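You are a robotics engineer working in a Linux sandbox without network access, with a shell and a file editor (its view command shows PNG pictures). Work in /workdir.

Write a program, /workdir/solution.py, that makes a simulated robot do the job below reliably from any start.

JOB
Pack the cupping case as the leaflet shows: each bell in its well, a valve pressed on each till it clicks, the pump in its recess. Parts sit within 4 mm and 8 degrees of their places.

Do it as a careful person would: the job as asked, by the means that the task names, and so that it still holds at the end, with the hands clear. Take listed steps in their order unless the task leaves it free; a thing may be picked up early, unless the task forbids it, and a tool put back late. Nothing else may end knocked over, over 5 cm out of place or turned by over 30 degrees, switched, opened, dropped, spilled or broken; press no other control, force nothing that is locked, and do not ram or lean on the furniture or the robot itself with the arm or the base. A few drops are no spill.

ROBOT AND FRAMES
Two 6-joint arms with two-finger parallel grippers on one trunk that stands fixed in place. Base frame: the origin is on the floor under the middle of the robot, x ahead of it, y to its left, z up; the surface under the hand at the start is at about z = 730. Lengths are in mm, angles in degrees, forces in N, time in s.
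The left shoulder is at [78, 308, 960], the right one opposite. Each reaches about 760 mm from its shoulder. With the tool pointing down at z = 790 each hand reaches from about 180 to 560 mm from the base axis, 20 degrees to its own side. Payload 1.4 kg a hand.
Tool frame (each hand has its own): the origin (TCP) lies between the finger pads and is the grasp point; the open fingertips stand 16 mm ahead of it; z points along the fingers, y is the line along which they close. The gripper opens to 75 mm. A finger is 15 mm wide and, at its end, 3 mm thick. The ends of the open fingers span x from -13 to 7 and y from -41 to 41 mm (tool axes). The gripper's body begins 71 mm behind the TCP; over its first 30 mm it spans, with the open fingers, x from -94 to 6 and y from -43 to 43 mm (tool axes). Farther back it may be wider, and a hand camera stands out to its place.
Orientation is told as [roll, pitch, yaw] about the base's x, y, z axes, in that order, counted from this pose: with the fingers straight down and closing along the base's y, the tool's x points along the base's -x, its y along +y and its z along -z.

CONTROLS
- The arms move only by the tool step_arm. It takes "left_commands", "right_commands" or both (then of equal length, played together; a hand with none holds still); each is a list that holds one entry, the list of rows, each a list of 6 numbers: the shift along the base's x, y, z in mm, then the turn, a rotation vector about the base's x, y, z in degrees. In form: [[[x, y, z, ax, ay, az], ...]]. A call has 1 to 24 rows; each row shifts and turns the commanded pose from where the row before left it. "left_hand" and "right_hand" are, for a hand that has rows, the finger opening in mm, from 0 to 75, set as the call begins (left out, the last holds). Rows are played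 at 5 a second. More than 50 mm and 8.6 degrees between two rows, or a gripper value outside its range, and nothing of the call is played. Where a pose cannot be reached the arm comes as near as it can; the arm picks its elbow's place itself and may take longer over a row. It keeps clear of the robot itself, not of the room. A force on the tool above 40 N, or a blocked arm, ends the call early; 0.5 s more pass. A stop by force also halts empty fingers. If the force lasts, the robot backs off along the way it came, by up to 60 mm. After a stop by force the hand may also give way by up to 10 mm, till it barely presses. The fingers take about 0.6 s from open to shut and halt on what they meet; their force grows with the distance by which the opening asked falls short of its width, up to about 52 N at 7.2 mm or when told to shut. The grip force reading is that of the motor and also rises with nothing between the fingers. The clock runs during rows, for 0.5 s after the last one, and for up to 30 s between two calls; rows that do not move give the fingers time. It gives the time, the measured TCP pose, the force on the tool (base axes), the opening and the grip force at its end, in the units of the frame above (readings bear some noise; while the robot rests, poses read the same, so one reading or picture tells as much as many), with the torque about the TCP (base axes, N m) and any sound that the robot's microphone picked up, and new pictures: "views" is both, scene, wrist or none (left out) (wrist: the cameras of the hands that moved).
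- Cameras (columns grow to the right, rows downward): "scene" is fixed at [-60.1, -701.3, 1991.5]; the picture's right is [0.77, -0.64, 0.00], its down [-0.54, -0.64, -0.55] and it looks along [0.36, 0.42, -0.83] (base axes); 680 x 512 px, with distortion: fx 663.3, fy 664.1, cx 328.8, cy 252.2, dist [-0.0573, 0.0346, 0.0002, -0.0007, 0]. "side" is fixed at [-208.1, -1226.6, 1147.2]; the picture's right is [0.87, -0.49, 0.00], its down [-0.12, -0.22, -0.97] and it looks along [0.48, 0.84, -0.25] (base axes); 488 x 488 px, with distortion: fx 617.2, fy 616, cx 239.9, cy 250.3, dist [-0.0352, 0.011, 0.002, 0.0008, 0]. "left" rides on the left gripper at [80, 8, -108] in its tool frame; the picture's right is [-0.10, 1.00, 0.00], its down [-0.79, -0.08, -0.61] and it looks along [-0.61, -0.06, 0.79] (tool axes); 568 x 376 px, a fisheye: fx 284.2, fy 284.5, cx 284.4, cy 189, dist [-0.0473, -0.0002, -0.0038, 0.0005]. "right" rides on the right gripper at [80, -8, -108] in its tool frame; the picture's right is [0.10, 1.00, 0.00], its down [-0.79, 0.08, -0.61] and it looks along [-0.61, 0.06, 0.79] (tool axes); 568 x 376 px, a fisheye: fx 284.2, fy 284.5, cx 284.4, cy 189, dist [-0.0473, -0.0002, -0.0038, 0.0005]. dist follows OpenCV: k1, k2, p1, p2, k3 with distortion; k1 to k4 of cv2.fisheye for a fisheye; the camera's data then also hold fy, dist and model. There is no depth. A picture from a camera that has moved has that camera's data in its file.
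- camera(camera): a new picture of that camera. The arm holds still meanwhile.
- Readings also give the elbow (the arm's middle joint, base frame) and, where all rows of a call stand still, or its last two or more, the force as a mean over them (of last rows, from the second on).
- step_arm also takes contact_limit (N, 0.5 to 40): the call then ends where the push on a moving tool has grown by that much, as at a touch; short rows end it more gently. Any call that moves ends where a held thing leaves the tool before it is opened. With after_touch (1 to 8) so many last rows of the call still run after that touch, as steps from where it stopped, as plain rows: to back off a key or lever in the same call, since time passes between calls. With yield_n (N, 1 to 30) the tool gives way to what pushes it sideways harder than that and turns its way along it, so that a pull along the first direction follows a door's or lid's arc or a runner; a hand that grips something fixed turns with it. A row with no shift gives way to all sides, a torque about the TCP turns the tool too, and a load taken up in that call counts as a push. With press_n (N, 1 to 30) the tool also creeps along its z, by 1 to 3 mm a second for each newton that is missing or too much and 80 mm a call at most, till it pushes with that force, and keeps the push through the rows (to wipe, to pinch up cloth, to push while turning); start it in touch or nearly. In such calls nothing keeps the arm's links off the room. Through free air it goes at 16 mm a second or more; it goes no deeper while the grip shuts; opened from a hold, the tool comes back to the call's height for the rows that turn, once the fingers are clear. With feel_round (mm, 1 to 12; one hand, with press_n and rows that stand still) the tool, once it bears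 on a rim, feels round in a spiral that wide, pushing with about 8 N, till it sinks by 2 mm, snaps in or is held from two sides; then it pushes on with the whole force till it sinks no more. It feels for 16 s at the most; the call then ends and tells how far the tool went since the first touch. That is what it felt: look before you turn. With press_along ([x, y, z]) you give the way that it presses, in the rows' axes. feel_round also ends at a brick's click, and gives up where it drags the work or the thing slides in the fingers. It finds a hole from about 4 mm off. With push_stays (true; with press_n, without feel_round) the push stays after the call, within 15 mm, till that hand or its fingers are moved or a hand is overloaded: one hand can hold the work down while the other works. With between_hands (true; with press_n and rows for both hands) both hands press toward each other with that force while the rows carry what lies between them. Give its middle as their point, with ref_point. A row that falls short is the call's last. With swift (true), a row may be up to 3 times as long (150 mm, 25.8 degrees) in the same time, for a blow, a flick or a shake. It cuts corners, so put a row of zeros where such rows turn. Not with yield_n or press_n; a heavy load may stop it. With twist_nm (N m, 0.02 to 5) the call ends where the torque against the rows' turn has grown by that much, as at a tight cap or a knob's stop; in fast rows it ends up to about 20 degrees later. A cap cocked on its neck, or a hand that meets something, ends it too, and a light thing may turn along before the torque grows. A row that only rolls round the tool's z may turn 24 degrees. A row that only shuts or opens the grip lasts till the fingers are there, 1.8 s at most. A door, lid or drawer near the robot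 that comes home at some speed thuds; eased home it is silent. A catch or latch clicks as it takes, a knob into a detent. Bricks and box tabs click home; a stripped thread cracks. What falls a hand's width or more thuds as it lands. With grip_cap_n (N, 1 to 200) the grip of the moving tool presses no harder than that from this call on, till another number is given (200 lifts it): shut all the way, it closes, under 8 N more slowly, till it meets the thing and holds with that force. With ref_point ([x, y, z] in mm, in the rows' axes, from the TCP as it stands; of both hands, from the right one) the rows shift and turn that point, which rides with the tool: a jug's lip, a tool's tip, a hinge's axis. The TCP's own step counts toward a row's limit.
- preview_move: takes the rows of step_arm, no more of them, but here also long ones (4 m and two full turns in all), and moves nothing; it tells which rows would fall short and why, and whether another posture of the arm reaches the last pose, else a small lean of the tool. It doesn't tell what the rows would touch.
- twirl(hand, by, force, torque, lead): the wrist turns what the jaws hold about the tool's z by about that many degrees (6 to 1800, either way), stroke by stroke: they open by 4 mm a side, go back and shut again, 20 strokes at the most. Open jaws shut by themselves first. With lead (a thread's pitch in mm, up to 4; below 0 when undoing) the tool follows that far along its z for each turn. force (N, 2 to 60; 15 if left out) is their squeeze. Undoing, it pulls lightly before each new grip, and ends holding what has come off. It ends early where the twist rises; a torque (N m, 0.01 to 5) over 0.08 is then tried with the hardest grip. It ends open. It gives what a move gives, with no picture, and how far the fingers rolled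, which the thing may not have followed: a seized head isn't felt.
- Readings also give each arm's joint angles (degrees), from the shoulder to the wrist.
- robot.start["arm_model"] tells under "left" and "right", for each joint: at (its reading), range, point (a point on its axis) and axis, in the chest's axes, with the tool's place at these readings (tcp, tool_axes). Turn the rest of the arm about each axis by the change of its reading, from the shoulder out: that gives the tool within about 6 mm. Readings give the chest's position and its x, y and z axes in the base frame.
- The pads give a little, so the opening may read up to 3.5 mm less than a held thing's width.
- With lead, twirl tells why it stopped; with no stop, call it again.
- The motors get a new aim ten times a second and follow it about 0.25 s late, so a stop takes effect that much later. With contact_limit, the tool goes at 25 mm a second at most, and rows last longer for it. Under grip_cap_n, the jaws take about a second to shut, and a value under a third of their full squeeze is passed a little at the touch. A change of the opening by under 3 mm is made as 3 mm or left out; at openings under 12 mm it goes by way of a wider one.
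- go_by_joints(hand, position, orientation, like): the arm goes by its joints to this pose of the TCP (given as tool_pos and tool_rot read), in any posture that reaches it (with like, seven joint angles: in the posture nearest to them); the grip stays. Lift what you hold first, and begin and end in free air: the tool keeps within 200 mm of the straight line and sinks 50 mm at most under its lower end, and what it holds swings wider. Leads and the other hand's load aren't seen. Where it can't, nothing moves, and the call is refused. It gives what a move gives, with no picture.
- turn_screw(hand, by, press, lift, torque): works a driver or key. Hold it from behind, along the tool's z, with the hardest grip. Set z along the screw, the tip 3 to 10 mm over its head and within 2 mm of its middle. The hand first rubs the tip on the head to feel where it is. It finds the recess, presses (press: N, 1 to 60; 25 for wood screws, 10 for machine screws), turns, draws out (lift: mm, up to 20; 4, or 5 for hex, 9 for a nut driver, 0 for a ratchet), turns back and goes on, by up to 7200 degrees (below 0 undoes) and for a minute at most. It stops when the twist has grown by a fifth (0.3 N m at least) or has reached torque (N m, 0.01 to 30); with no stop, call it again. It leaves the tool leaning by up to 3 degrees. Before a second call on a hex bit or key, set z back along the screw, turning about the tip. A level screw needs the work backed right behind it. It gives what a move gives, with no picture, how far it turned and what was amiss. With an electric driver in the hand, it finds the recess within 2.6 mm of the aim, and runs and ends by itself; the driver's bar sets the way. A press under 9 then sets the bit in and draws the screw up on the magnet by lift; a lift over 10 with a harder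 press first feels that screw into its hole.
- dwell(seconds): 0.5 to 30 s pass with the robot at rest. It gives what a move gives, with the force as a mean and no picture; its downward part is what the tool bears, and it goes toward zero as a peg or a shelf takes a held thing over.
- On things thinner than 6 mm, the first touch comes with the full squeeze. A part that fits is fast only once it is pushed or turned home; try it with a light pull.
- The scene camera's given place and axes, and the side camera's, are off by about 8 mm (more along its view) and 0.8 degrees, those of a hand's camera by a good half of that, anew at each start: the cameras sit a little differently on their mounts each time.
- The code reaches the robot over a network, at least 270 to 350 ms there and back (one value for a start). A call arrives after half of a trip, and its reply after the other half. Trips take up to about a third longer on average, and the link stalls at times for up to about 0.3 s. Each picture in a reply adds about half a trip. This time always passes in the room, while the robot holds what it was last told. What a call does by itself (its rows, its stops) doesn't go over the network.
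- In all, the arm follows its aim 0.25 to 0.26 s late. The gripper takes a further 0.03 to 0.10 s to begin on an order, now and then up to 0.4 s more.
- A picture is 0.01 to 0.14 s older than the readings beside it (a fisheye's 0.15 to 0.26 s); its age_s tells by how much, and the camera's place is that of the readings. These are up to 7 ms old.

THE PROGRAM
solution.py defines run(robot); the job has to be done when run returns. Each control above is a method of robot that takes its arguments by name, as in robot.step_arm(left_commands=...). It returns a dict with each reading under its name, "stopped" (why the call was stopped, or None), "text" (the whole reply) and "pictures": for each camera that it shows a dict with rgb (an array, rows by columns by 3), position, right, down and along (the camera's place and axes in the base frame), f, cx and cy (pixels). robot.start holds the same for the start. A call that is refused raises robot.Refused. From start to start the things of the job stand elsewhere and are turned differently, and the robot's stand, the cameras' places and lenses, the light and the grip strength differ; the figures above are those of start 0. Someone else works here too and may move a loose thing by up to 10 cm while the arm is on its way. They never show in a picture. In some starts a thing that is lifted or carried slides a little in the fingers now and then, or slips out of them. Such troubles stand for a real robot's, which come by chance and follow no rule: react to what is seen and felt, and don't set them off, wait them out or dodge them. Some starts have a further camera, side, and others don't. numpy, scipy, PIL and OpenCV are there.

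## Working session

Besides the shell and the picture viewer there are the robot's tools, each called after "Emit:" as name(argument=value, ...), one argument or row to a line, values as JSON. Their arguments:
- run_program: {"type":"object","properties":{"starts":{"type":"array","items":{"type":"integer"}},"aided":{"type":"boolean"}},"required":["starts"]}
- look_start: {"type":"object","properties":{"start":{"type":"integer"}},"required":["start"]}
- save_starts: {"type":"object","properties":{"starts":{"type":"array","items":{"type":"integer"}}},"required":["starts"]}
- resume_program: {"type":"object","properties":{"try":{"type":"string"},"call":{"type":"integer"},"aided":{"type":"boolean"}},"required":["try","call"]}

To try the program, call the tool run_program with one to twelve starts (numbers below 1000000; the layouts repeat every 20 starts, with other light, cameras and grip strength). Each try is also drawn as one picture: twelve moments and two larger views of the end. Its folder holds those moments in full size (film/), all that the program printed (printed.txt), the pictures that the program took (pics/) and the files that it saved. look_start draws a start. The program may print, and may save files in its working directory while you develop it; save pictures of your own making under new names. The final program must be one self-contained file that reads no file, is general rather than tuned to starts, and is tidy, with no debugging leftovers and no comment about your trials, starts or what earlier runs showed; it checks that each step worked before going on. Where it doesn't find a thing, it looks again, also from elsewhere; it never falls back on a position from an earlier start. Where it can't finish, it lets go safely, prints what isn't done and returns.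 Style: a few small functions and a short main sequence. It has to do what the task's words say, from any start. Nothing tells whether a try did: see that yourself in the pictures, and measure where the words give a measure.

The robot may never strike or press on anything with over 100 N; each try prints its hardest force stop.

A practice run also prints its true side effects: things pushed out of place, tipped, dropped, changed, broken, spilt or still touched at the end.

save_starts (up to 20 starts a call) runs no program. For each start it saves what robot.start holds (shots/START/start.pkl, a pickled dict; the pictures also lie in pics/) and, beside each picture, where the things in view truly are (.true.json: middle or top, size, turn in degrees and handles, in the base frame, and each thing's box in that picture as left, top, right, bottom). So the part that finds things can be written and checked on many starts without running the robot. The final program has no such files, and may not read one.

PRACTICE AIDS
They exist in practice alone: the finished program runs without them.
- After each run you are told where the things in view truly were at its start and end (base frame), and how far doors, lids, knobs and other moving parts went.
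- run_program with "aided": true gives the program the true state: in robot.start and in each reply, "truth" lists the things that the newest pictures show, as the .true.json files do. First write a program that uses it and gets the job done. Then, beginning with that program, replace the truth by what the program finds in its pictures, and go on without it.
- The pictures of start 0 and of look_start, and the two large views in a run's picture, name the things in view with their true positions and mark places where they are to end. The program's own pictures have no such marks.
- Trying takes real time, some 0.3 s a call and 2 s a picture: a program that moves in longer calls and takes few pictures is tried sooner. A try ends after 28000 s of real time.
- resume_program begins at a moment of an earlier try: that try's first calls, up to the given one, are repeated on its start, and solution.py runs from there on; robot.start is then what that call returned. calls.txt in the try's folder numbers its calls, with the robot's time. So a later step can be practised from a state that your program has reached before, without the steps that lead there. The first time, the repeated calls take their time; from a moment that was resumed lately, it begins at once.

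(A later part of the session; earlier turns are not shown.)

```bash
cd /workdir && ls && wc -l src/* && cat build.sh && cat src/p1*.py src/p2*.py
```

```text
__pycache__
an1.pkl
an1.py
an2.py
an3.py
an4.py
an5.py
an6.pkl
an6.py
an7.py
build.sh
dev.py
kin.py
main.py
mount.pkl
off.py
ov.py
pics
plot.py
runs
s1.py
s10.py
s2.py
s3.py
s4.py
s5.py
s6.py
s7.py
s8.py
s9.py
sheet.py
shots
solution.py
src
start0
stub.py
t1.py
t10.py
t11.py
t12.py
t2.py
t3.py
t4.py
t5.py
t6.py
t7.py
t8.py
t9.py
v
vis.py
  140 src/p1.py
  240 src/p2.py
  166 src/p3.py
   90 src/p4.py
  164 src/p5.py
  104 src/p6.py
   65 src/p7.py
  178 src/p8.py
 1147 total
cat src/p[0-9].py > main.py
"""Pack the cupping case: the bells by size, then a valve on each bell, then the pump.

The hand cameras first measure each arm's errors against the case and map the table. Every part is
then looked at again just before it is gripped, in the fingers, and after it has been put down.
Lengths are in mm, angles in degrees, forces in N; poses are 4 x 4 matrices in the base frame.
"""
from collections import namedtuple
from copy import copy
from dataclasses import dataclass
from functools import cached_property

import cv2
import numpy as np
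from numpy.linalg import inv, norm
from scipy.ndimage import gaussian_filter, gaussian_filter1d, map_coordinates, maximum_filter
from scipy.optimize import least_squares
from scipy.spatial import ConvexHull
from scipy.spatial.transform import Rotation

X, Y, Z = np.eye(3)
TABLE, TRAY, FOAM = 730., 734., 754.  # heights of the table, a tray's floor and the case's foam


# ---------------------------------------------------------------- poses

def turn(axis, angle=1.):
    """Rotation matrices for the rotation vectors axis * angle."""
    v = np.asarray(axis, float) * np.asarray(angle, float)[..., None]
    return Rotation.from_rotvec(v.reshape(-1, 3), degrees=True).as_matrix().reshape(v.shape + (3,))


def pose(R=np.eye(3), p=(0, 0, 0)):
    T = np.zeros(np.broadcast_shapes(np.shape(R)[:-2], np.shape(p)[:-1]) + (4, 4))
    T[..., :3, :3], T[..., :3, 3], T[..., 3, 3] = R, p, 1
    return T


def apply(T, points):
    return np.asarray(points, float) @ np.swapaxes(T[..., :3, :3], -1, -2) + T[..., None, :3, 3]


def moved(T, step):
    """T shifted by step[:3] and, if given, turned about its origin by step[3:], in base axes."""
    step = np.asarray(step, float)
    R = turn(step[..., 3:]) if step.shape[-1] > 3 else np.eye(3)
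    return pose(R @ T[..., :3, :3], T[..., :3, 3] + step[..., :3])


def between(A, B):
    """The step that moves A to B."""
    R = B[..., :3, :3] @ np.swapaxes(A[..., :3, :3], -1, -2)
    w = Rotation.from_matrix(R.reshape(-1, 3, 3)).as_rotvec(degrees=True).reshape(R.shape[:-1])
    return np.concatenate([B[..., :3, 3] - A[..., :3, 3], w], -1)


def unit(v):
    return v / (norm(v, axis=-1, keepdims=True) + 1e-12)


def grid(*ranges):
    """All combinations of the ranges, one array for each."""
    return [g.ravel() for g in np.meshgrid(*ranges, indexing='ij')]


def ring(radius, z, n=32):
    return turn(Z, np.arange(n) * 360 / n) @ [radius, 0, z]


def along(corners, spacing):
    """Evenly spaced points on a polyline, and its direction at each."""
    corners = np.asarray(corners, float)
    legs = np.diff(corners, axis=0)
    ends = np.cumsum(norm(legs, axis=1))
    count = max(1, round(ends[-1] / spacing))
    at = (np.arange(count) + .5) * ends[-1] / count
    leg = np.searchsorted(ends, at)
    return corners[leg + 1] - unit(legs[leg]) * (ends[leg] - at)[:, None], unit(legs[leg])


# ---------------------------------------------------------------- the arm's geometry

DOWN = np.diag([-1., 1., -1.])  # the tool's axes with the fingers straight down
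LINKS = np.array([[0, 0, 0], [20, 0, 0], [0, 0, 264], [245, 0, 60], [0, 0, -74], [0, 0, 0],
                  [-44, 0, -166.3]])
JOINT_AXES = np.array([Z, Y, Y, Y, X, Z, 0 * Z])
JOINT_LOW = np.array([-100, -60, -57, -178, -80, -118])
JOINT_HIGH = np.array([100, 118, 85, -2, 80, 118])
# Likely size of an arm's errors, link by link: shift, turn, then the joint's sag and play.
ERROR_SIZE = np.array([[1.5, 1.5, 1.5, .4, .4, 1, 0, .2], [.7, .5, .7, .15, 3, .15, .15, .05],
                       [.7, .5, .7, .15, 3, .15, .3, .05], [.7, .5, .7, .15, 3, .15, .4, .07],
                       [.5, .5, .7, 2, .15, .15, .4, .07], [.5, .5, .5, .15, .15, 2, 0, .05],
                       [1, .5, 1, .15, .15, .1, 0, 0]])
NO_ERRORS = np.zeros_like(ERROR_SIZE)


def forward(base, q, errors=NO_ERRORS, play=np.zeros(6)):
    """The tool's pose at joint angles q; play is the way each joint turned last."""
    q = np.array(q, float)
    lean = np.radians(np.cumsum(q[..., 1:4], -1))
    q[..., 1:4] += errors[1:4, 6] * np.stack(
        [7 * np.sin(lean[..., 0]), 5 * np.cos(lean[..., 1]), -2 * np.sin(lean[..., 2])], -1)
    q += errors[:6, 7] * play
    T = pose(p=base)
    for k, link in enumerate(LINKS):
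        R = turn(JOINT_AXES[k], q[..., k]) if k < 6 else DOWN
        T = T @ pose(turn(errors[k, 3:6]) @ R, link + errors[k, :3])
    return T


def inverse(base, T):
    """Joint angles for the tool poses T; the elbow is straight where they are too far."""
    M = T[..., :3, :3] @ DOWN
    wrist = T[..., :3, 3] - M @ LINKS[6] - base
    heading = np.arctan2(wrist[..., 1], wrist[..., 0])
    M = turn(Z, -np.degrees(heading)) @ M
    pitch = np.arctan2(M[..., 0, 2], M[..., 2, 2])
    out = norm(wrist[..., :2], axis=-1) - LINKS[1, 0] - LINKS[4, 2] * np.sin(pitch)
    up = wrist[..., 2] - LINKS[4, 2] * np.cos(pitch)
    upper, fore = norm(LINKS[2:4], axis=1)
    bend = np.arccos(np.clip((out**2 + up**2 - upper**2 - fore**2) / (2 * upper * fore), -1, 1))
    shoulder = np.arctan2(out, up) - np.arctan2(fore * np.sin(bend), upper + fore * np.cos(bend))
    elbow = bend - np.arctan2(LINKS[3, 0], LINKS[3, 2])
    return np.degrees(np.stack([heading, shoulder, elbow, pitch - shoulder - elbow,
                                -np.arcsin(np.clip(M[..., 1, 2], -1, 1)),
                                np.arctan2(M[..., 1, 0], M[..., 1, 1])], -1))


def aim(p, heading=0., lean=0., roll=0.):
    """Tool pose at p whose fingers lean from straight down toward the heading."""
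    return pose(turn(Z, heading) @ turn(-Y, lean) @ turn(X, roll) @ DOWN, p)


# Silhouette of a finger as the hand camera sees it; y counts from the pad's face.
FINGER = np.array([[-50, 2, -34], [-8.2, -.25, 13.6], [4.3, .45, 16.6], [5, 2.7, 15.4],
                   [4.7, 7.6, -11], [4.9, 24.9, -53]])


def both_fingers(points, width):
    side = np.asarray(points, float) + [0, width / 2, 0]
    return side, side[::-1] * [1, -1, 1]


# ---------------------------------------------------------------- pictures

# Hues under white light, as the logarithms of red / green and blue / green.
PALETTE = {'wood': (.16, -.24), 'green': (-.09, -.14), 'sky': (-.1, .12), 'white': (.02, -.02),
           'glass': (-.06, .02), 'yellow': (.15, -.9), 'pink': (.28, 0), 'navy': (-.22, .25),
           'azure': (-.5, .38)}


class View:
    """A hand camera's picture with the arm's state when it was taken."""

    def __init__(self, arm, picture):
        self.arm, self.picture = arm, picture
        self.q, self.play, self.width = arm.q, arm.play, arm.width
        self.settle()

    def settle(self):
        """Work out the camera's pose from what is now known of the arm."""
        self.tool = forward(self.arm.base, self.q, self.arm.errors, self.play)
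        self.pose = self.tool @ self.arm.mount
        for cached in 'clear', 'maps', 'hues':
            self.__dict__.pop(cached, None)

    def project(self, points):
        camera = self.picture
        p = (points - self.pose[:3, 3]) @ self.pose[:3, :3]
        r = np.hypot(p[..., 0], p[..., 1]) + 1e-9
        angle = np.arctan2(r, p[..., 2])
        bent = angle * np.polyval([*camera['dist'][::-1], 1], np.minimum(angle, 1.3)**2) / r
        return p[..., :2] * bent[..., None] * [camera['f'], camera['fy']] + [camera['cx'], camera['cy']]

    @cached_property
    def clear(self):
        """The pixels that show the room, not the gripper or the lens's rim."""
        camera = self.picture
        rows, columns = np.indices(camera['rgb'].shape[:2])
        hidden = np.uint8(np.hypot(columns - camera['cx'], rows - camera['cy']) > .99 * camera['f'])
        root = [[5, 26, -58], [5, 26, -130], [5, -self.width / 2, -130], [5, -self.width / 2, -56],
                [-70, 2, -56]]
        for finger in both_fingers(np.vstack([FINGER, root, FINGER[:1]]), self.width):
            outline = self.project(apply(self.tool, along(finger, 2)[0]))
            cv2.fillPoly(hidden, [np.int32(outline.round())], 1)
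        return cv2.dilate(hidden, np.ones((3, 3))) == 0

    @cached_property
    def maps(self):
        """Brightness and white-balanced hues; not a number where the room is hidden."""
        rgb = np.where(self.clear[..., None], self.picture['rgb'] / self.arm.white, np.nan)
        r, g, b = np.moveaxis(np.float32(rgb), 2, 0)
        return {'light': (r + g + b) / 450, 'blue': (b - (r + g) / 2) / 50, 'yellow': (.4 * g - b) / 100}

    @cached_property
    def hues(self):
        """The place in the palette of each pixel's hue, counted from 1; 0 where the room is hidden."""
        logs = np.log(cv2.GaussianBlur(self.picture['rgb'], (3, 3), 0) / self.arm.white + 12)
        hues = np.float32(logs[..., [0, 2]] - logs[..., [1]])
        return (1 + np.argmin([((hues - hue)**2).sum(2) for hue in np.float32([*PALETTE.values()])], 0)) * self.clear

    def without(self, parts):
        """This view with the parts blotted out."""
        hidden = np.zeros(self.clear.shape, np.uint8)
        for part in parts:
            for piece in part.kind.pieces:
                pixels = self.project(apply(part.pose, piece.corners))
                if np.ptp(pixels, axis=0).max() < len(hidden):
                    cv2.fillConvexPoly(hidden, cv2.convexHull(np.int32(pixels.round())), 1)
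        view = copy(self)
        view.maps = {name: np.where(hidden, np.nan, image) for name, image in self.maps.items()}
        return view


def hues_at(views, points):
    """For each view, the hue in which it shows each point; 0 if it has no good sight of it."""
    return np.array([map_coordinates(view.hues, np.moveaxis(view.project(points), -1, 0)[::-1], order=0)
                     * (norm(points - view.pose[:3, 3], axis=-1) < 480) for view in views])


def votes(hues, *names):
    """The share of the views that show each point in one of the named hues."""
    return np.isin(hues, [1 + list(PALETTE).index(name) for name in names]).sum(0) / ((hues > 0).sum(0) + .3)


def sample(image, pixels):
    return map_coordinates(image, [pixels[..., 1], pixels[..., 0]], order=1, cval=np.nan)


# A stretch of a thing's outline: points and their directions, in the thing's frame. Left of it,
# as the camera sees it, the named map is higher (sign 1) or lower (-1).
Edge = namedtuple('Edge', 'points directions map sign')
EDGE_SHIFT = {'light': .23, 'blue': 0, 'yellow': -.4}  # blur moves an edge toward its dark side, in pixels


def trace(view, T, edge, reach):
    """Search the picture across an edge.

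    Returns the points whose edge was found, their pixels' normals and offsets, and which
    points were in sight.
    """
    points = apply(T, edge.points)
    pixels = view.project(points)
    tangent = unit(view.project(apply(T, edge.points + .3 * edge.directions)) - pixels)
    normals = tangent[:, ::-1] * [1, -1]
    steps = np.arange(-reach - 2, reach + 2.1, .5)
    profile = sample(view.maps[edge.map], pixels[:, None] + normals[:, None] * steps[:, None])
    slope = 2 * edge.sign * gaussian_filter1d(profile, 1.5, order=1, truncate=2.5)
    in_sight = np.isfinite(slope[:, len(steps) // 2])
    slope = np.nan_to_num(slope)
    best = 3 + (slope * (1 - .5 * (steps / (reach + 2))**2))[:, 3:-3].argmax(1)
    rows = np.arange(len(best))
    best += slope[rows[:, None], best[:, None] + [-1, 0, 1]].argmax(1) - 1
    before, peak, after = slope[rows[:, None], best[:, None] + [-1, 0, 1]].T
    found = in_sight & (peak > .05) & (peak >= np.maximum(before, after)) & (before * after > 0)
    offsets = steps[best] + .25 * (before - after) / np.minimum(before - 2 * peak + after, -1e-9)
    offsets += edge.sign * EDGE_SHIFT[edge.map]
    return points[found], normals[found], offsets[found], in_sight


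class Fit(namedtuple('Fit', 'pose spread matched in_sight')):
    """A fitted pose, its covariance, and how many points of the edges in sight were matched."""

    @property
    def share(self):
        return self.matched / max(self.in_sight, 1)

    @property
    def score(self):
        return 3 * self.matched - self.in_sight


def fit(view, edges, T, sigma, reaches=(8, 5, 3, 2)):
    """Refine a thing's pose until edges(eye) lies on the edges in the picture.

    sigma is how far the pose may be off, for the six parts of a step, or their covariance.
    """
    prior = inv(np.diag(np.square(sigma)) if np.ndim(sigma) == 1 else sigma)
    start, nudges = T, .01 * np.eye(6)
    for reach in reaches:
        traces = [trace(view, T, edge, reach) for edge in edges((inv(T) @ view.pose)[:3, 3])]
        points, normals, offsets, in_sight = map(np.concatenate, zip(*traces))
        shifts = view.project(apply(moved(T, nudges) @ inv(T), points)) - view.project(points)
        slopes, step = 100 * (shifts * normals).sum(2).T, np.zeros(6)
        for scale in np.geomspace(reach, max(.5, reach / 5), 6):
            weights = .5 / scale**2 / (1 + ((offsets - slopes @ step) / scale)**2)**1.5
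            spread = inv(slopes.T * weights @ slopes + prior)
            step = spread @ (slopes.T * weights @ offsets + prior @ between(T, start))
        T = moved(T, step)
    return Fit(T, spread, int((abs(offsets - slopes @ step) < .9).sum()), int(in_sight.sum()))


# ---------------------------------------------------------------- the case

WELLS = [(size, np.array([x, y, 0.])) for size, x, y in [
    ('large', -35, 72), ('large', 35, 72), ('large', 105, 72), ('medium', -105, 72),
    ('medium', 35, 2), ('medium', 105, 2), ('small', -105, 2), ('small', -35, 2)]]
RADII = {'large': 27, 'medium': 22, 'small': 17}  # of the bells' lips
RECESS = np.array([[x, y - 72, 0] for x, y in [
    (-102.1, -17.5), (76.1, -17.5), (76.1, -29.5), (100.5, -29.5), (100.5, 29.5), (76.1, 29.5),
    (76.1, 17.5), (-102.1, 17.5), (-102.1, -17.5)]])
CASE_SIZE = np.array([290, 225])


def case_edges(eye=None):
    """The rims of the wells and of the recess, all darker inside."""
    rims = [(centre + ring(RADII[size] + 1.15, 0), np.cross(Z, ring(1, 0))) for size, centre in WELLS]
    return [Edge(*map(np.vstack, zip(*rims, along(RECESS, 6))), 'light', -1)]


def fit_case(view, T, rough=False):
    """The case's pose as this picture shows it, or None."""
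    sigma = [15, 15, 15, 3, 3, 4] if rough else [4, 4, 2, .5, .5, 1]
    found = fit(view, case_edges, T, sigma, (14, 11, 8, 6, 4, 2.5, 2) if rough else (6, 4, 2.5, 2))
    return found if found.matched > 70 and found.share > .75 else None


def search_case(view):
    """Look for the case all over a picture, by its rims as they would look from above."""
    cell, half = 4, 40
    xs, ys = np.arange(80, 800, cell), np.arange(-500, 500, cell)
    ground = np.stack(np.meshgrid(xs, ys, [FOAM], indexing='ij'), -1)[:, :, 0]
    slopes = np.nan_to_num(np.dstack(np.gradient(sample(view.maps['light'], view.project(ground)))))
    slopes = cv2.GaussianBlur(np.float32(slopes / (norm(slopes, axis=2)[..., None] + .1)), (0, 0), 1)
    rims, guesses = case_edges()[0], []
    for heading in range(0, 360, 4):
        R = turn(Z, heading)
        template = np.zeros((2 * half + 1, 2 * half + 1, 2), np.float32)
        i, j = np.int32(np.round(rims.points @ R.T / cell))[:, :2].T + half
        np.add.at(template, (i, j), (np.cross(rims.directions, Z) @ R.T)[:, :2])
        _, score, _, (j, i) = cv2.minMaxLoc(cv2.matchTemplate(slopes, template, cv2.TM_CCORR))
        guesses.append((score, pose(R, ground[i + half, j + half])))
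    fits = [fit_case(view, T, rough=True) for _, T in sorted(guesses, key=lambda g: -g[0])[:6]]
    return max(filter(None, fits), key=lambda found: found.matched, default=None)


# ---------------------------------------------------------------- calibration

def find_mount(arm, views):
    """Find where the camera sits on the hand from the open fingers' silhouettes."""
    brightest = np.max([view.picture['rgb'] for view in views], 0)
    view = View(arm, dict(views[-1].picture, rgb=brightest))
    view.maps = {'light': np.minimum(brightest.mean(2), 130) / 150}
    edges = [Edge(*along(finger, 3), 'light', 1) for finger in both_fingers(FINGER, arm.width)]
    to_camera = [Edge(apply(inv(arm.mount), edge.points), edge.directions @ arm.mount[:3, :3],
                      *edge[2:]) for edge in edges]
    found = fit(view, lambda eye: to_camera, view.pose, [4, 4, 4, .3, .3, .3],
                (24, 20, 16, 10, 6, 4, 2.5, 2))
    if found.share < .6:
        raise Unfinished(f'the {arm.side} camera does not show its fingers')
    arm.mount = inv(view.tool) @ view.pose @ inv(found.pose) @ view.pose


def calibrate(arms, sightings):
    """Fit the arms' errors so that all sightings agree on one level case; returns its pose."""
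    first = sightings[0][1].pose
    first = pose(turn(Z, np.degrees(np.arctan2(first[1, 0], first[0, 0]))), [*first[:2, 3], FOAM])
    noise = np.diag([.5, .5, .5, .1, .1, .1])**2
    groups = [[np.array(column) for column in zip(*[
        (view.q, view.play, inv(view.tool) @ found.pose, inv(np.linalg.cholesky(found.spread + noise)))
        for view, found in sightings if view.arm is arm])] for arm in arms]

    def unpack(x):
        return moved(first, [x[0], x[1], 0, 0, 0, x[2]]), x[3:].reshape(-1, *ERROR_SIZE.shape) * ERROR_SIZE

    def misfit(x):
        case, errors = unpack(x)
        gaps = [weights @ between(case, forward(arm.base, q, error, play) @ seen)[..., None]
                for arm, error, (q, play, seen, weights) in zip(arms, errors, groups)]
        return np.concatenate([x[3:], *[gap.ravel() for gap in gaps]])

    x = least_squares(misfit, np.zeros(3 + len(arms) * ERROR_SIZE.size), loss='soft_l1', f_scale=3,
                      diff_step=1e-4, ftol=1e-3).x
    case, errors = unpack(x)
    for arm, error in zip(arms, errors):
        arm.errors = error
    return case


class Unfinished(Exception):
    """The job cannot go on."""
```

```bash
cd /workdir && cat src/p3*.py src/p4*.py src/p5*.py
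```

```text
# ---------------------------------------------------------------- the parts' shapes

class Piece:
    """A convex piece of a part; the named map is higher (sign 1) or lower (-1) on it than beside it."""

    def __init__(self, corners, map, sign):
        hull = ConvexHull(corners)
        self.corners, self.faces = corners[hull.vertices], np.unique(hull.equations.round(5), axis=0)
        self.looks = map, sign

    def outline(self, eye, spacing):
        ahead = unit(-eye)
        right = unit(np.cross(ahead, [.31, .17, .05]))
        rays = self.corners - eye
        order = ConvexHull(rays @ np.c_[np.cross(ahead, right), right] / (rays @ ahead)[:, None]).vertices
        return along(self.corners[np.r_[order, order[0]]], spacing)

    def pierced(self, points, eye):
        """Whether the line of sight through each point meets the piece at all, and before the point."""
        rates = (eye - points) @ self.faces[:, :3].T + 1e-9
        crossings = -(points @ self.faces[:, :3].T + self.faces[:, 3] + .1) / rates
        enters = np.where(rates < 0, crossings, -np.inf).max(1)
        leaves = np.where(rates > 0, crossings, np.inf).min(1)
        return enters < leaves, np.maximum(enters, 0) < leaves


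def lathe(*profile):
    """Points on a body of revolution about z, from (radius, height) pairs."""
    return np.vstack([ring(radius, z) for radius, z in profile])


def silhouette(pieces, eye, spacing):
    """The edges of the pieces that the eye can see."""
    edges = []
    for piece in pieces:
        points, directions = piece.outline(eye, spacing)
        shown = np.ones(len(points), bool)
        for other in pieces:
            if other is not piece:
                overlaps, hides = other.pierced(points, eye)
                shown &= ~(overlaps if other.looks == piece.looks else hides)
        edges.append(Edge(points[shown], directions[shown], *piece.looks))
    return edges


def band(radius, z, sign, eye):
    """The side that faces the eye of a dark band's upper (sign 1) or lower (-1) edge."""
    outward = ring(1, 0, int(4 * radius))
    points = outward * radius + z * Z
    facing = (unit(eye - points) * outward).sum(1) > .25
    return Edge(points[facing], np.cross(Z, outward[facing]), 'light', sign)


# A box with rounded edges: half its size without the rounding, and the rounding's radius.
Block = namedtuple('Block', 'pose half radius')


def rod(low, high, radius):
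    return Block(pose(p=Z * (low + high) / 2), Z * (high - low) / 2, radius)


def grips(height, depth, headings, leans):
    """Tool poses whose fingertips reach depth beyond the point of a part's axis at that height."""
    return aim(height * Z, *grid(headings, leans)) @ pose(p=[1, 0, depth - 16.5])


def lying(headings):
    return turn(Z, headings) @ turn(Y, 90)


UPRIGHT = np.eye(3)[None]
SPINS = pose(turn(Z, np.arange(0, 360, 10)))
ALL_LEANS = np.arange(-135, 136, 7.5)


@dataclass(eq=False)
class Kind:
    """What is known of a kind of part, in its own frame, whose z is the part's axis."""
    name: str
    count: int
    pieces: list  # its looks
    marks: dict  # hues, and the heights on its axis that show them; it is sought by the first
    blocks: list  # its bulk
    middle: float
    grips: np.ndarray
    widths: np.ndarray
    spins: np.ndarray  # turns that leave it the same
    slack: float  # the tilt from which it falls into a resting pose by itself
    spacing: float
    squeeze: float
    care: float = 2  # how much more an awkward grip counts at the case than elsewhere
    bands: tuple = ()
    drop: float = 0  # how far above its place in the case it is let go

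    @cached_property
    def corners(self):
        return np.vstack([piece.corners for piece in self.pieces])

    def edges(self, eye):
        return silhouette(self.pieces, eye, self.spacing) + [band(*line, eye) for line in self.bands]

    def sunk_edges(self, eye):
        """The edges of a bell that stand out of its well."""
        return [Edge(edge.points[high], edge.directions[high], *edge[2:])
                for edge in self.edges(eye) for high in [edge.points[:, 2] > FOAM - TRAY + 3]]


def bell(size, count):
    lip = RADII[size]
    wall = lip - 1.5
    dome = [(wall * np.cos(a), 34.5 + 20.5 * np.sin(a)) for a in np.radians([0, 13, 26, 39, 52, 65, 78])]
    return Kind(
        f'{size} bell', count,
        [Piece(lathe((lip - 1, 0), (lip, .6), (lip, 2.2), (lip - 1, 2.8)), 'blue', 1),
         Piece(lathe((wall, 2.8), *dome), 'blue', 1), Piece(lathe((4.7, 54.5), (4.7, 63.8)), 'blue', -1)],
        {'glass': [38]}, [rod(0, 57 - lip, lip - .5), rod(50, 60, 5)], middle=30,
        grips=grips(32, 6, 0, ALL_LEANS), widths=np.full(len(ALL_LEANS), 2 * wall), spins=SPINS, slack=16,
        spacing=2, squeeze=25, bands=[(wall + .2, 11.3, -1), (wall + .2, 14.7, 1)])


def valve():
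    across = grips(8.5, 4, 0, ALL_LEANS)
    endwise = pose(turn(X, [90, -90]), 11.5 * Z) @ grips(0, 5, 0, 0)
    return Kind(
        'valve', 8,
        [Piece(lathe((8.5, 0), (8.5, 14), (2.2, 16)), 'yellow', 1),
         Piece(lathe((2.2, 16), (3.25, 19.5), (3.25, 22.7)), 'yellow', 1)],
        {'yellow': [9]}, [rod(4, 9, 9.5), rod(15, 20, 3.5)], middle=9,
        grips=np.concatenate([across, endwise]), widths=np.r_[[17.] * len(across), 23, 23], spins=SPINS,
        slack=23, spacing=1.2, squeeze=50, care=5)


def pump():
    handle = Block(pose(p=89.4 * Z), np.array([11.6, 22.9, 4.6]), 4.4)
    octants, rounding = np.transpose(grid(*[[-1, 1]] * 3)), unit(np.transpose(grid(*[[-1, 0, 1]] * 3)))
    box = apply(handle.pose, (octants[:, None] * handle.half + rounding * handle.radius).reshape(-1, 3))
    rolls, leans = np.arange(-24, 25, 8), np.arange(-15, 31, 7.5)
    both = np.concatenate([grips(5, 3, rolls, 90 + leans), grips(5, 3, 180 + rolls, leans - 90)])
    return Kind(
        'pump', 1,
        [Piece(lathe((7.8, -99), (10.9, -79.3)), 'light', -1),
         Piece(lathe((10.9, -79.3), (15.8, -71.3), (15.8, 42.9)), 'light', 1),
         Piece(lathe((15.8, 42.9), (15.8, 56.8)), 'blue', 1), Piece(box, 'blue', 1)],
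        {'azure': [89, 50], 'white': np.arange(-70, 40, 15)}, [rod(-85, 80, 16), handle], middle=0,
        grips=both, widths=np.full(len(both), 32.), spins=SPINS[:1], slack=0, spacing=3, squeeze=30, drop=10)


BELLS = {'large': bell('large', 3), 'medium': bell('medium', 3), 'small': bell('small', 2)}
VALVE, PUMP = valve(), pump()


@dataclass(eq=False)
class Part:
    kind: Kind
    pose: np.ndarray
    packed: bool = False

    @property
    def middle(self):
        return self.pose[:3, 3] + self.kind.middle * self.pose[:3, 2]

    @property
    def lowest(self):
        return apply(self.pose, self.kind.corners)[:, 2].min()


# ---------------------------------------------------------------- moving an arm

class Arm:
    """One arm, moved by the true pose of its tool."""

    def __init__(self, robot, side):
        self.robot, self.side = robot, side
        self.inward = -1 if side == 'left' else 1
        self.base = np.array([60., -300 * self.inward, 960])
        self.errors, self.white = NO_ERRORS, np.ones(3)
        self.q, self.play = np.zeros(6), np.zeros(6)
        self.note(robot.start)
        camera = robot.start['pictures'][side]
        axes = Rotation.from_matrix(np.transpose([camera[key] for key in ('right', 'down', 'along')]))
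        self.mount = inv(self.tool) @ pose(axes.as_matrix(), camera['position'])

    def note(self, reply):
        angles = Rotation.from_euler('xyz', reply[f'{self.side}_tool_rot'], degrees=True)
        q = inverse(self.base, pose(angles.as_matrix() @ DOWN, reply[f'{self.side}_tool_pos']))
        self.q, self.play = q, np.clip(self.play + (q - self.q) / .2, -1, 1)
        self.width = reply[f'{self.side}_gripper_width']
        self.reply = reply

    @property
    def tool(self):
        return forward(self.base, self.q, self.errors, self.play)

    def joints(self, T, play=np.zeros(6)):
        """The joint readings at which the tool truly is at the poses T."""
        q = inverse(self.base, T)
        for _ in range(3):
            q = inverse(self.base, T @ inv(forward(self.base, q, self.errors, play)) @ forward(self.base, q))
        return q

    def post(self, heading, reach, height, lean):
        """A tool pose given from the arm's foot; the heading counts toward the other arm."""
        heading *= self.inward
        return aim(self.base * [1, 1, 0] + turn(Z, heading) @ [reach, 0, height], heading, lean)

    def step(self, rows, opening=None, **options):
        """Play rows of steps; False if the arm was stopped on the way."""
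        if opening is not None:
            options[f'{self.side}_hand'] = float(min(opening, 75))
        for first in range(0, len(rows), 24):
            options[f'{self.side}_commands'] = [np.asarray(rows, float)[first:first + 24].tolist()]
            self.note(self.robot.step_arm(**options))
            if self.reply['stopped']:
                return False
        return True

    def rest(self, rows=1, **options):
        return self.step(np.zeros((rows, 6)), **options)

    def follow(self, path, **options):
        """Go through a series of joint angles."""
        poses = forward(self.base, np.vstack([self.q, path]))
        rows = between(poses[:-1], poses[1:])
        splits = 1 + np.int32(np.maximum(norm(rows[:, :3], axis=1) / 45, norm(rows[:, 3:], axis=1) / 8))
        return self.step(np.repeat(rows / splits[:, None], splits, 0), **options)

    def line(self, T, pace=20, **options):
        """Move the tool straight to T, by about pace mm a row."""
        step = between(self.tool, T)
        count = int(max(norm(step[:3]) / pace, norm(step[3:]) / 5)) + 1
        poses = moved(self.tool, np.outer(np.arange(1, count + 1) / count, step))
        return self.follow(self.joints(poses, self.play), **options)

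    def place(self, point, tolerance, held=np.zeros(3), tries=4, **options):
        """Shift the tool until the point held in its frame lies at the given one; True if it does."""
        for attempt in range(tries + 1):
            miss = point - apply(self.tool, [held])[0]
            if norm(miss) < tolerance or attempt == tries or not self.line(moved(self.tool, miss), **options):
                return norm(miss) < tolerance

    def path(self, T, rise=0):
        """Joint angles that lead to T, with the shoulder raised by that angle on the way."""
        end, raised = self.joints(T), rise * np.array([0, -1, 0, 1, 0, 0])
        corners = [self.q, *np.clip([self.q + raised, end + raised], JOINT_LOW, JOINT_HIGH), end]
        fine = np.vstack([np.linspace(a, b, 300) for a, b in zip(corners, corners[1:])])
        poses = forward(self.base, fine)
        steps = between(poses[:-1], poses[1:])
        rows = np.cumsum(np.maximum(norm(steps[:, :3], axis=1) / 35, norm(steps[:, 3:], axis=1) / 7))
        count = int(rows[-1]) + 1
        return fine[1:][np.searchsorted(rows, rows[-1] * (np.arange(1, count + 1) / count))]

    def look(self):
        self.rest(views='wrist')
        return View(self, self.reply['pictures'][self.side])


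# ---------------------------------------------------------------- the table and what is on it

def gap(points, blocks, most=20.):
    """The distance of each point from the nearest block, or most if that is less."""
    nearest = np.full(points.shape[:-1], float(most))
    flat = points.reshape(-1, 3)
    low, high = flat.min(0, initial=np.inf), flat.max(0, initial=-np.inf)
    for block in blocks:
        middle, R = block.pose[:3, 3], block.pose[:3, :3]
        reach = abs(R) @ block.half + block.radius + most
        if (low < middle + reach).all() and (high > middle - reach).all():
            near = np.all([abs(points[..., k] - middle[k]) < reach[k] for k in range(3)], 0)
            beyond = abs((points[near] - middle) @ R) - block.half
            distance = norm(np.maximum(beyond, 0), axis=-1) + np.minimum(beyond.max(-1), 0) - block.radius
            nearest[near] = np.minimum(nearest[near], distance)
    return nearest


def slab(T, size, top):
    """An upright block with the place and heading of T."""
    return Block(pose(T[:3, :3], [*T[:2, 3], top - 200]), np.r_[np.divide(size, 2), 200], 0)


def rims(T, size, top):
    """The four thin walls round a tray."""
    return [slab(T @ pose(p=side * np.r_[np.subtract(size, 4) / 2, 0]), np.where(side[:2], 4, size), top)
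            for side in (X, -X, Y, -Y)]


def plane(z, cell=3):
    """A grid of points over the table."""
    xs, ys = np.arange(140., 800, cell), np.arange(-750., 950, cell)
    return np.stack(np.meshgrid(xs, ys, [z], indexing='ij'), -1)[:, :, 0]


def largest_patch(mask, what, bridge=15):
    mask = cv2.morphologyEx(np.uint8(mask), cv2.MORPH_OPEN, np.ones((3, 3)))
    bridged = cv2.morphologyEx(mask, cv2.MORPH_CLOSE, np.ones((bridge, bridge)))
    count, patches, stats, _ = cv2.connectedComponentsWithStats(bridged)
    if count < 2:
        raise Unfinished(f'the {what} was not found')
    return patches == 1 + stats[1:, cv2.CC_STAT_AREA].argmax()


def rectangle(points):
    """The pose and the size of the smallest rectangle round the points."""
    middle, size, heading = cv2.minAreaRect(np.float32(points[:, :2]))
    if size[0] < size[1]:
        size, heading = size[::-1], heading + 90
    return pose(turn(Z, heading), [*middle, TABLE]), np.add(size, 3)


def find_basin(views):
    """A block that begins at the basin's rim on the side of the trays."""
    points = plane(TABLE + 85)
    patch = largest_patch(votes(hues_at(views, points), 'pink', 'yellow') > .7, 'basin')
    rows = patch.sum(1) > 15
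    rim = np.percentile(points[0, patch[rows].argmax(1), 1], 20) - 3
    xs = points[rows, 0, 0]
    return slab(pose(p=[xs.mean(), rim + 140, 0]), (np.ptp(xs) + 20, 280), TABLE + 92)


TRAY_SIZE = np.array([336, 276])
RESTING = [5, 5, 1, .2, .2, 12]  # how far a part's guessed pose on a floor may be off
OWN_BODY = [Block(pose(p=[40, 0, 821]), np.array([122, 450, 36]), 6),
            *[Block(pose(p=[60, y, 900]), 90 * Z, 60) for y in (-300, 0, 300)]]


class Table:
    """The case, the trays, the things beside them and the parts."""

    def __init__(self, case, views):
        self.case, self.parts = case, []
        points = plane(TRAY + 6)
        hues = hues_at(views, points)
        beside = gap(points, [slab(case, CASE_SIZE + 8, FOAM)]) > 0
        self.trays = [rectangle(points[largest_patch(beside & (votes(hues, hue) > .5), 'tray')])[0]
                      for hue in ('green', 'sky')]
        behind = beside & (points[..., 0] > case[0, 3] + 120) & (abs(points[..., 1] - case[1, 3]) < 300)
        leaflet = rectangle(points[largest_patch(behind & (votes(hues, 'white') > .5), 'leaflet', 1)])
        self.fixtures = [slab(*leaflet, TABLE + 300), find_basin(views)]

    @property
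    def floors(self):
        return [slab(pose(), (3000, 3000), TABLE), *[slab(tray, TRAY_SIZE, TRAY) for tray in self.trays],
                slab(self.case, CASE_SIZE, FOAM)]

    def floor(self, place):
        """The height of what a thing would rest on there."""
        return max(block.pose[2, 3] + block.half[2] for block in self.floors
                   if gap(np.r_[place[:2], TABLE - 1][None], [block]) < 0)

    def bulk(self, but=()):
        return [block._replace(pose=part.pose @ block.pose)
                for part in self.parts if part not in but for block in part.kind.blocks]

    def obstacles(self, but=()):
        walls = [wall for tray in self.trays for wall in rims(tray, TRAY_SIZE, TRAY + 9)]
        return self.fixtures + walls + rims(self.case, CASE_SIZE, FOAM + 4) + self.bulk(but)

    def resting(self, kind, R, place, height=None):
        """The poses of a part on the floor whose axis, at that height, lies over the place."""
        T = pose(R, place - R[..., 2] * (kind.middle if height is None else height))
        T[..., 2, 3] += self.floor(place) - apply(T, kind.corners)[..., 2].min(-1)
        return T

    def guesses(self, kind, views, place):
        """Resting poses of a part whose first mark is at the place: upright ones, then lying ones."""
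        height = next(iter(kind.marks.values()))[0]
        if kind is not PUMP:
            return self.resting(kind, np.vstack([UPRIGHT, lying(np.arange(0, 360, 40))]), place, height)
        poses = self.resting(kind, lying(np.arange(0, 360, 4)), place, height)
        match = sum(votes(hues_at(views, apply(poses, np.outer(heights, Z))), hue).mean(1)
                    for hue, heights in kind.marks.items())
        return poses[match > max(1, match.max() - 1e-6)]

    def identify(self, kinds, views, place):
        """The part of one of these kinds that the views show at the place, or None."""
        views = sorted([view for view in views if hues_at([view], place + ring(12, 0, 4)).all()],
                       key=lambda view: norm(view.pose[:3, 3] - place))[:3]
        candidates = []
        for poses in zip(*[self.guesses(kind, views, place) for kind in kinds]) if views else []:
            for kind, T in zip(kinds, poses):
                fits = [fit(view, kind.edges, T, RESTING) for view in views]
                total = Fit(*max(fits, key=lambda found: found.score)[:2], *np.sum([f[2:] for f in fits], 0))
                candidates += [(total, kind)] if total.share > .55 and total.matched > 30 else []
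            if any(found.share > .8 for found, _ in candidates) and VALVE not in kinds:
                break
        found, kind = max(candidates, key=lambda pair: pair[0].score, default=(None, None))
        return found and Part(kind, found.pose)

    def missing(self, kind):
        return kind.count - sum(part.kind is kind for part in self.parts)

    def search(self, views):
        """Add the parts that the views show and that are not yet known."""
        for kinds, height, radius in ([PUMP], 16, 10), ([VALVE], 9, 7), ([*BELLS.values()], 38, 16):
            if not any(map(self.missing, kinds)):
                continue
            seeds = []
            for floor in TRAY, FOAM:
                points = plane(floor + height)
                share = votes(hues_at(views, points), next(iter(kinds[0].marks)))
                peak = gaussian_filter(share, radius / 6) - gaussian_filter(share, radius / 1.5)
                found = (peak == maximum_filter(peak, radius)) & (peak > .15)
                seeds += [(strength, place) for strength, place in zip(peak[found], points[found])
                          if abs(self.floor(place) - floor) < 10]
            for _, place in sorted(seeds, key=lambda seed: -seed[0])[:24]:
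                wanted = [kind for kind in kinds if self.missing(kind)]
                if wanted and gap(place[None], OWN_BODY + self.fixtures + self.bulk()) > 2:
                    self.parts += filter(None, [self.identify(wanted, views, place)])

    def look_near(self, part, view):
        """Forget where the part was, and seek it in the view."""
        self.parts.remove(part)
        self.search([view])

    def sight_case(self, view):
        """The case's pose as the view shows it; the table follows if the case has moved."""
        found = fit(view.without(self.parts), case_edges, self.case, [3, 3, 1.5, .3, .3, .7])
        LOG('  case', found.matched, round(found.share, 2), between(self.case, found.pose), np.sqrt(np.diag(found.spread))[:3], view=view, case=found.pose)  # DEV
        return found.pose
```

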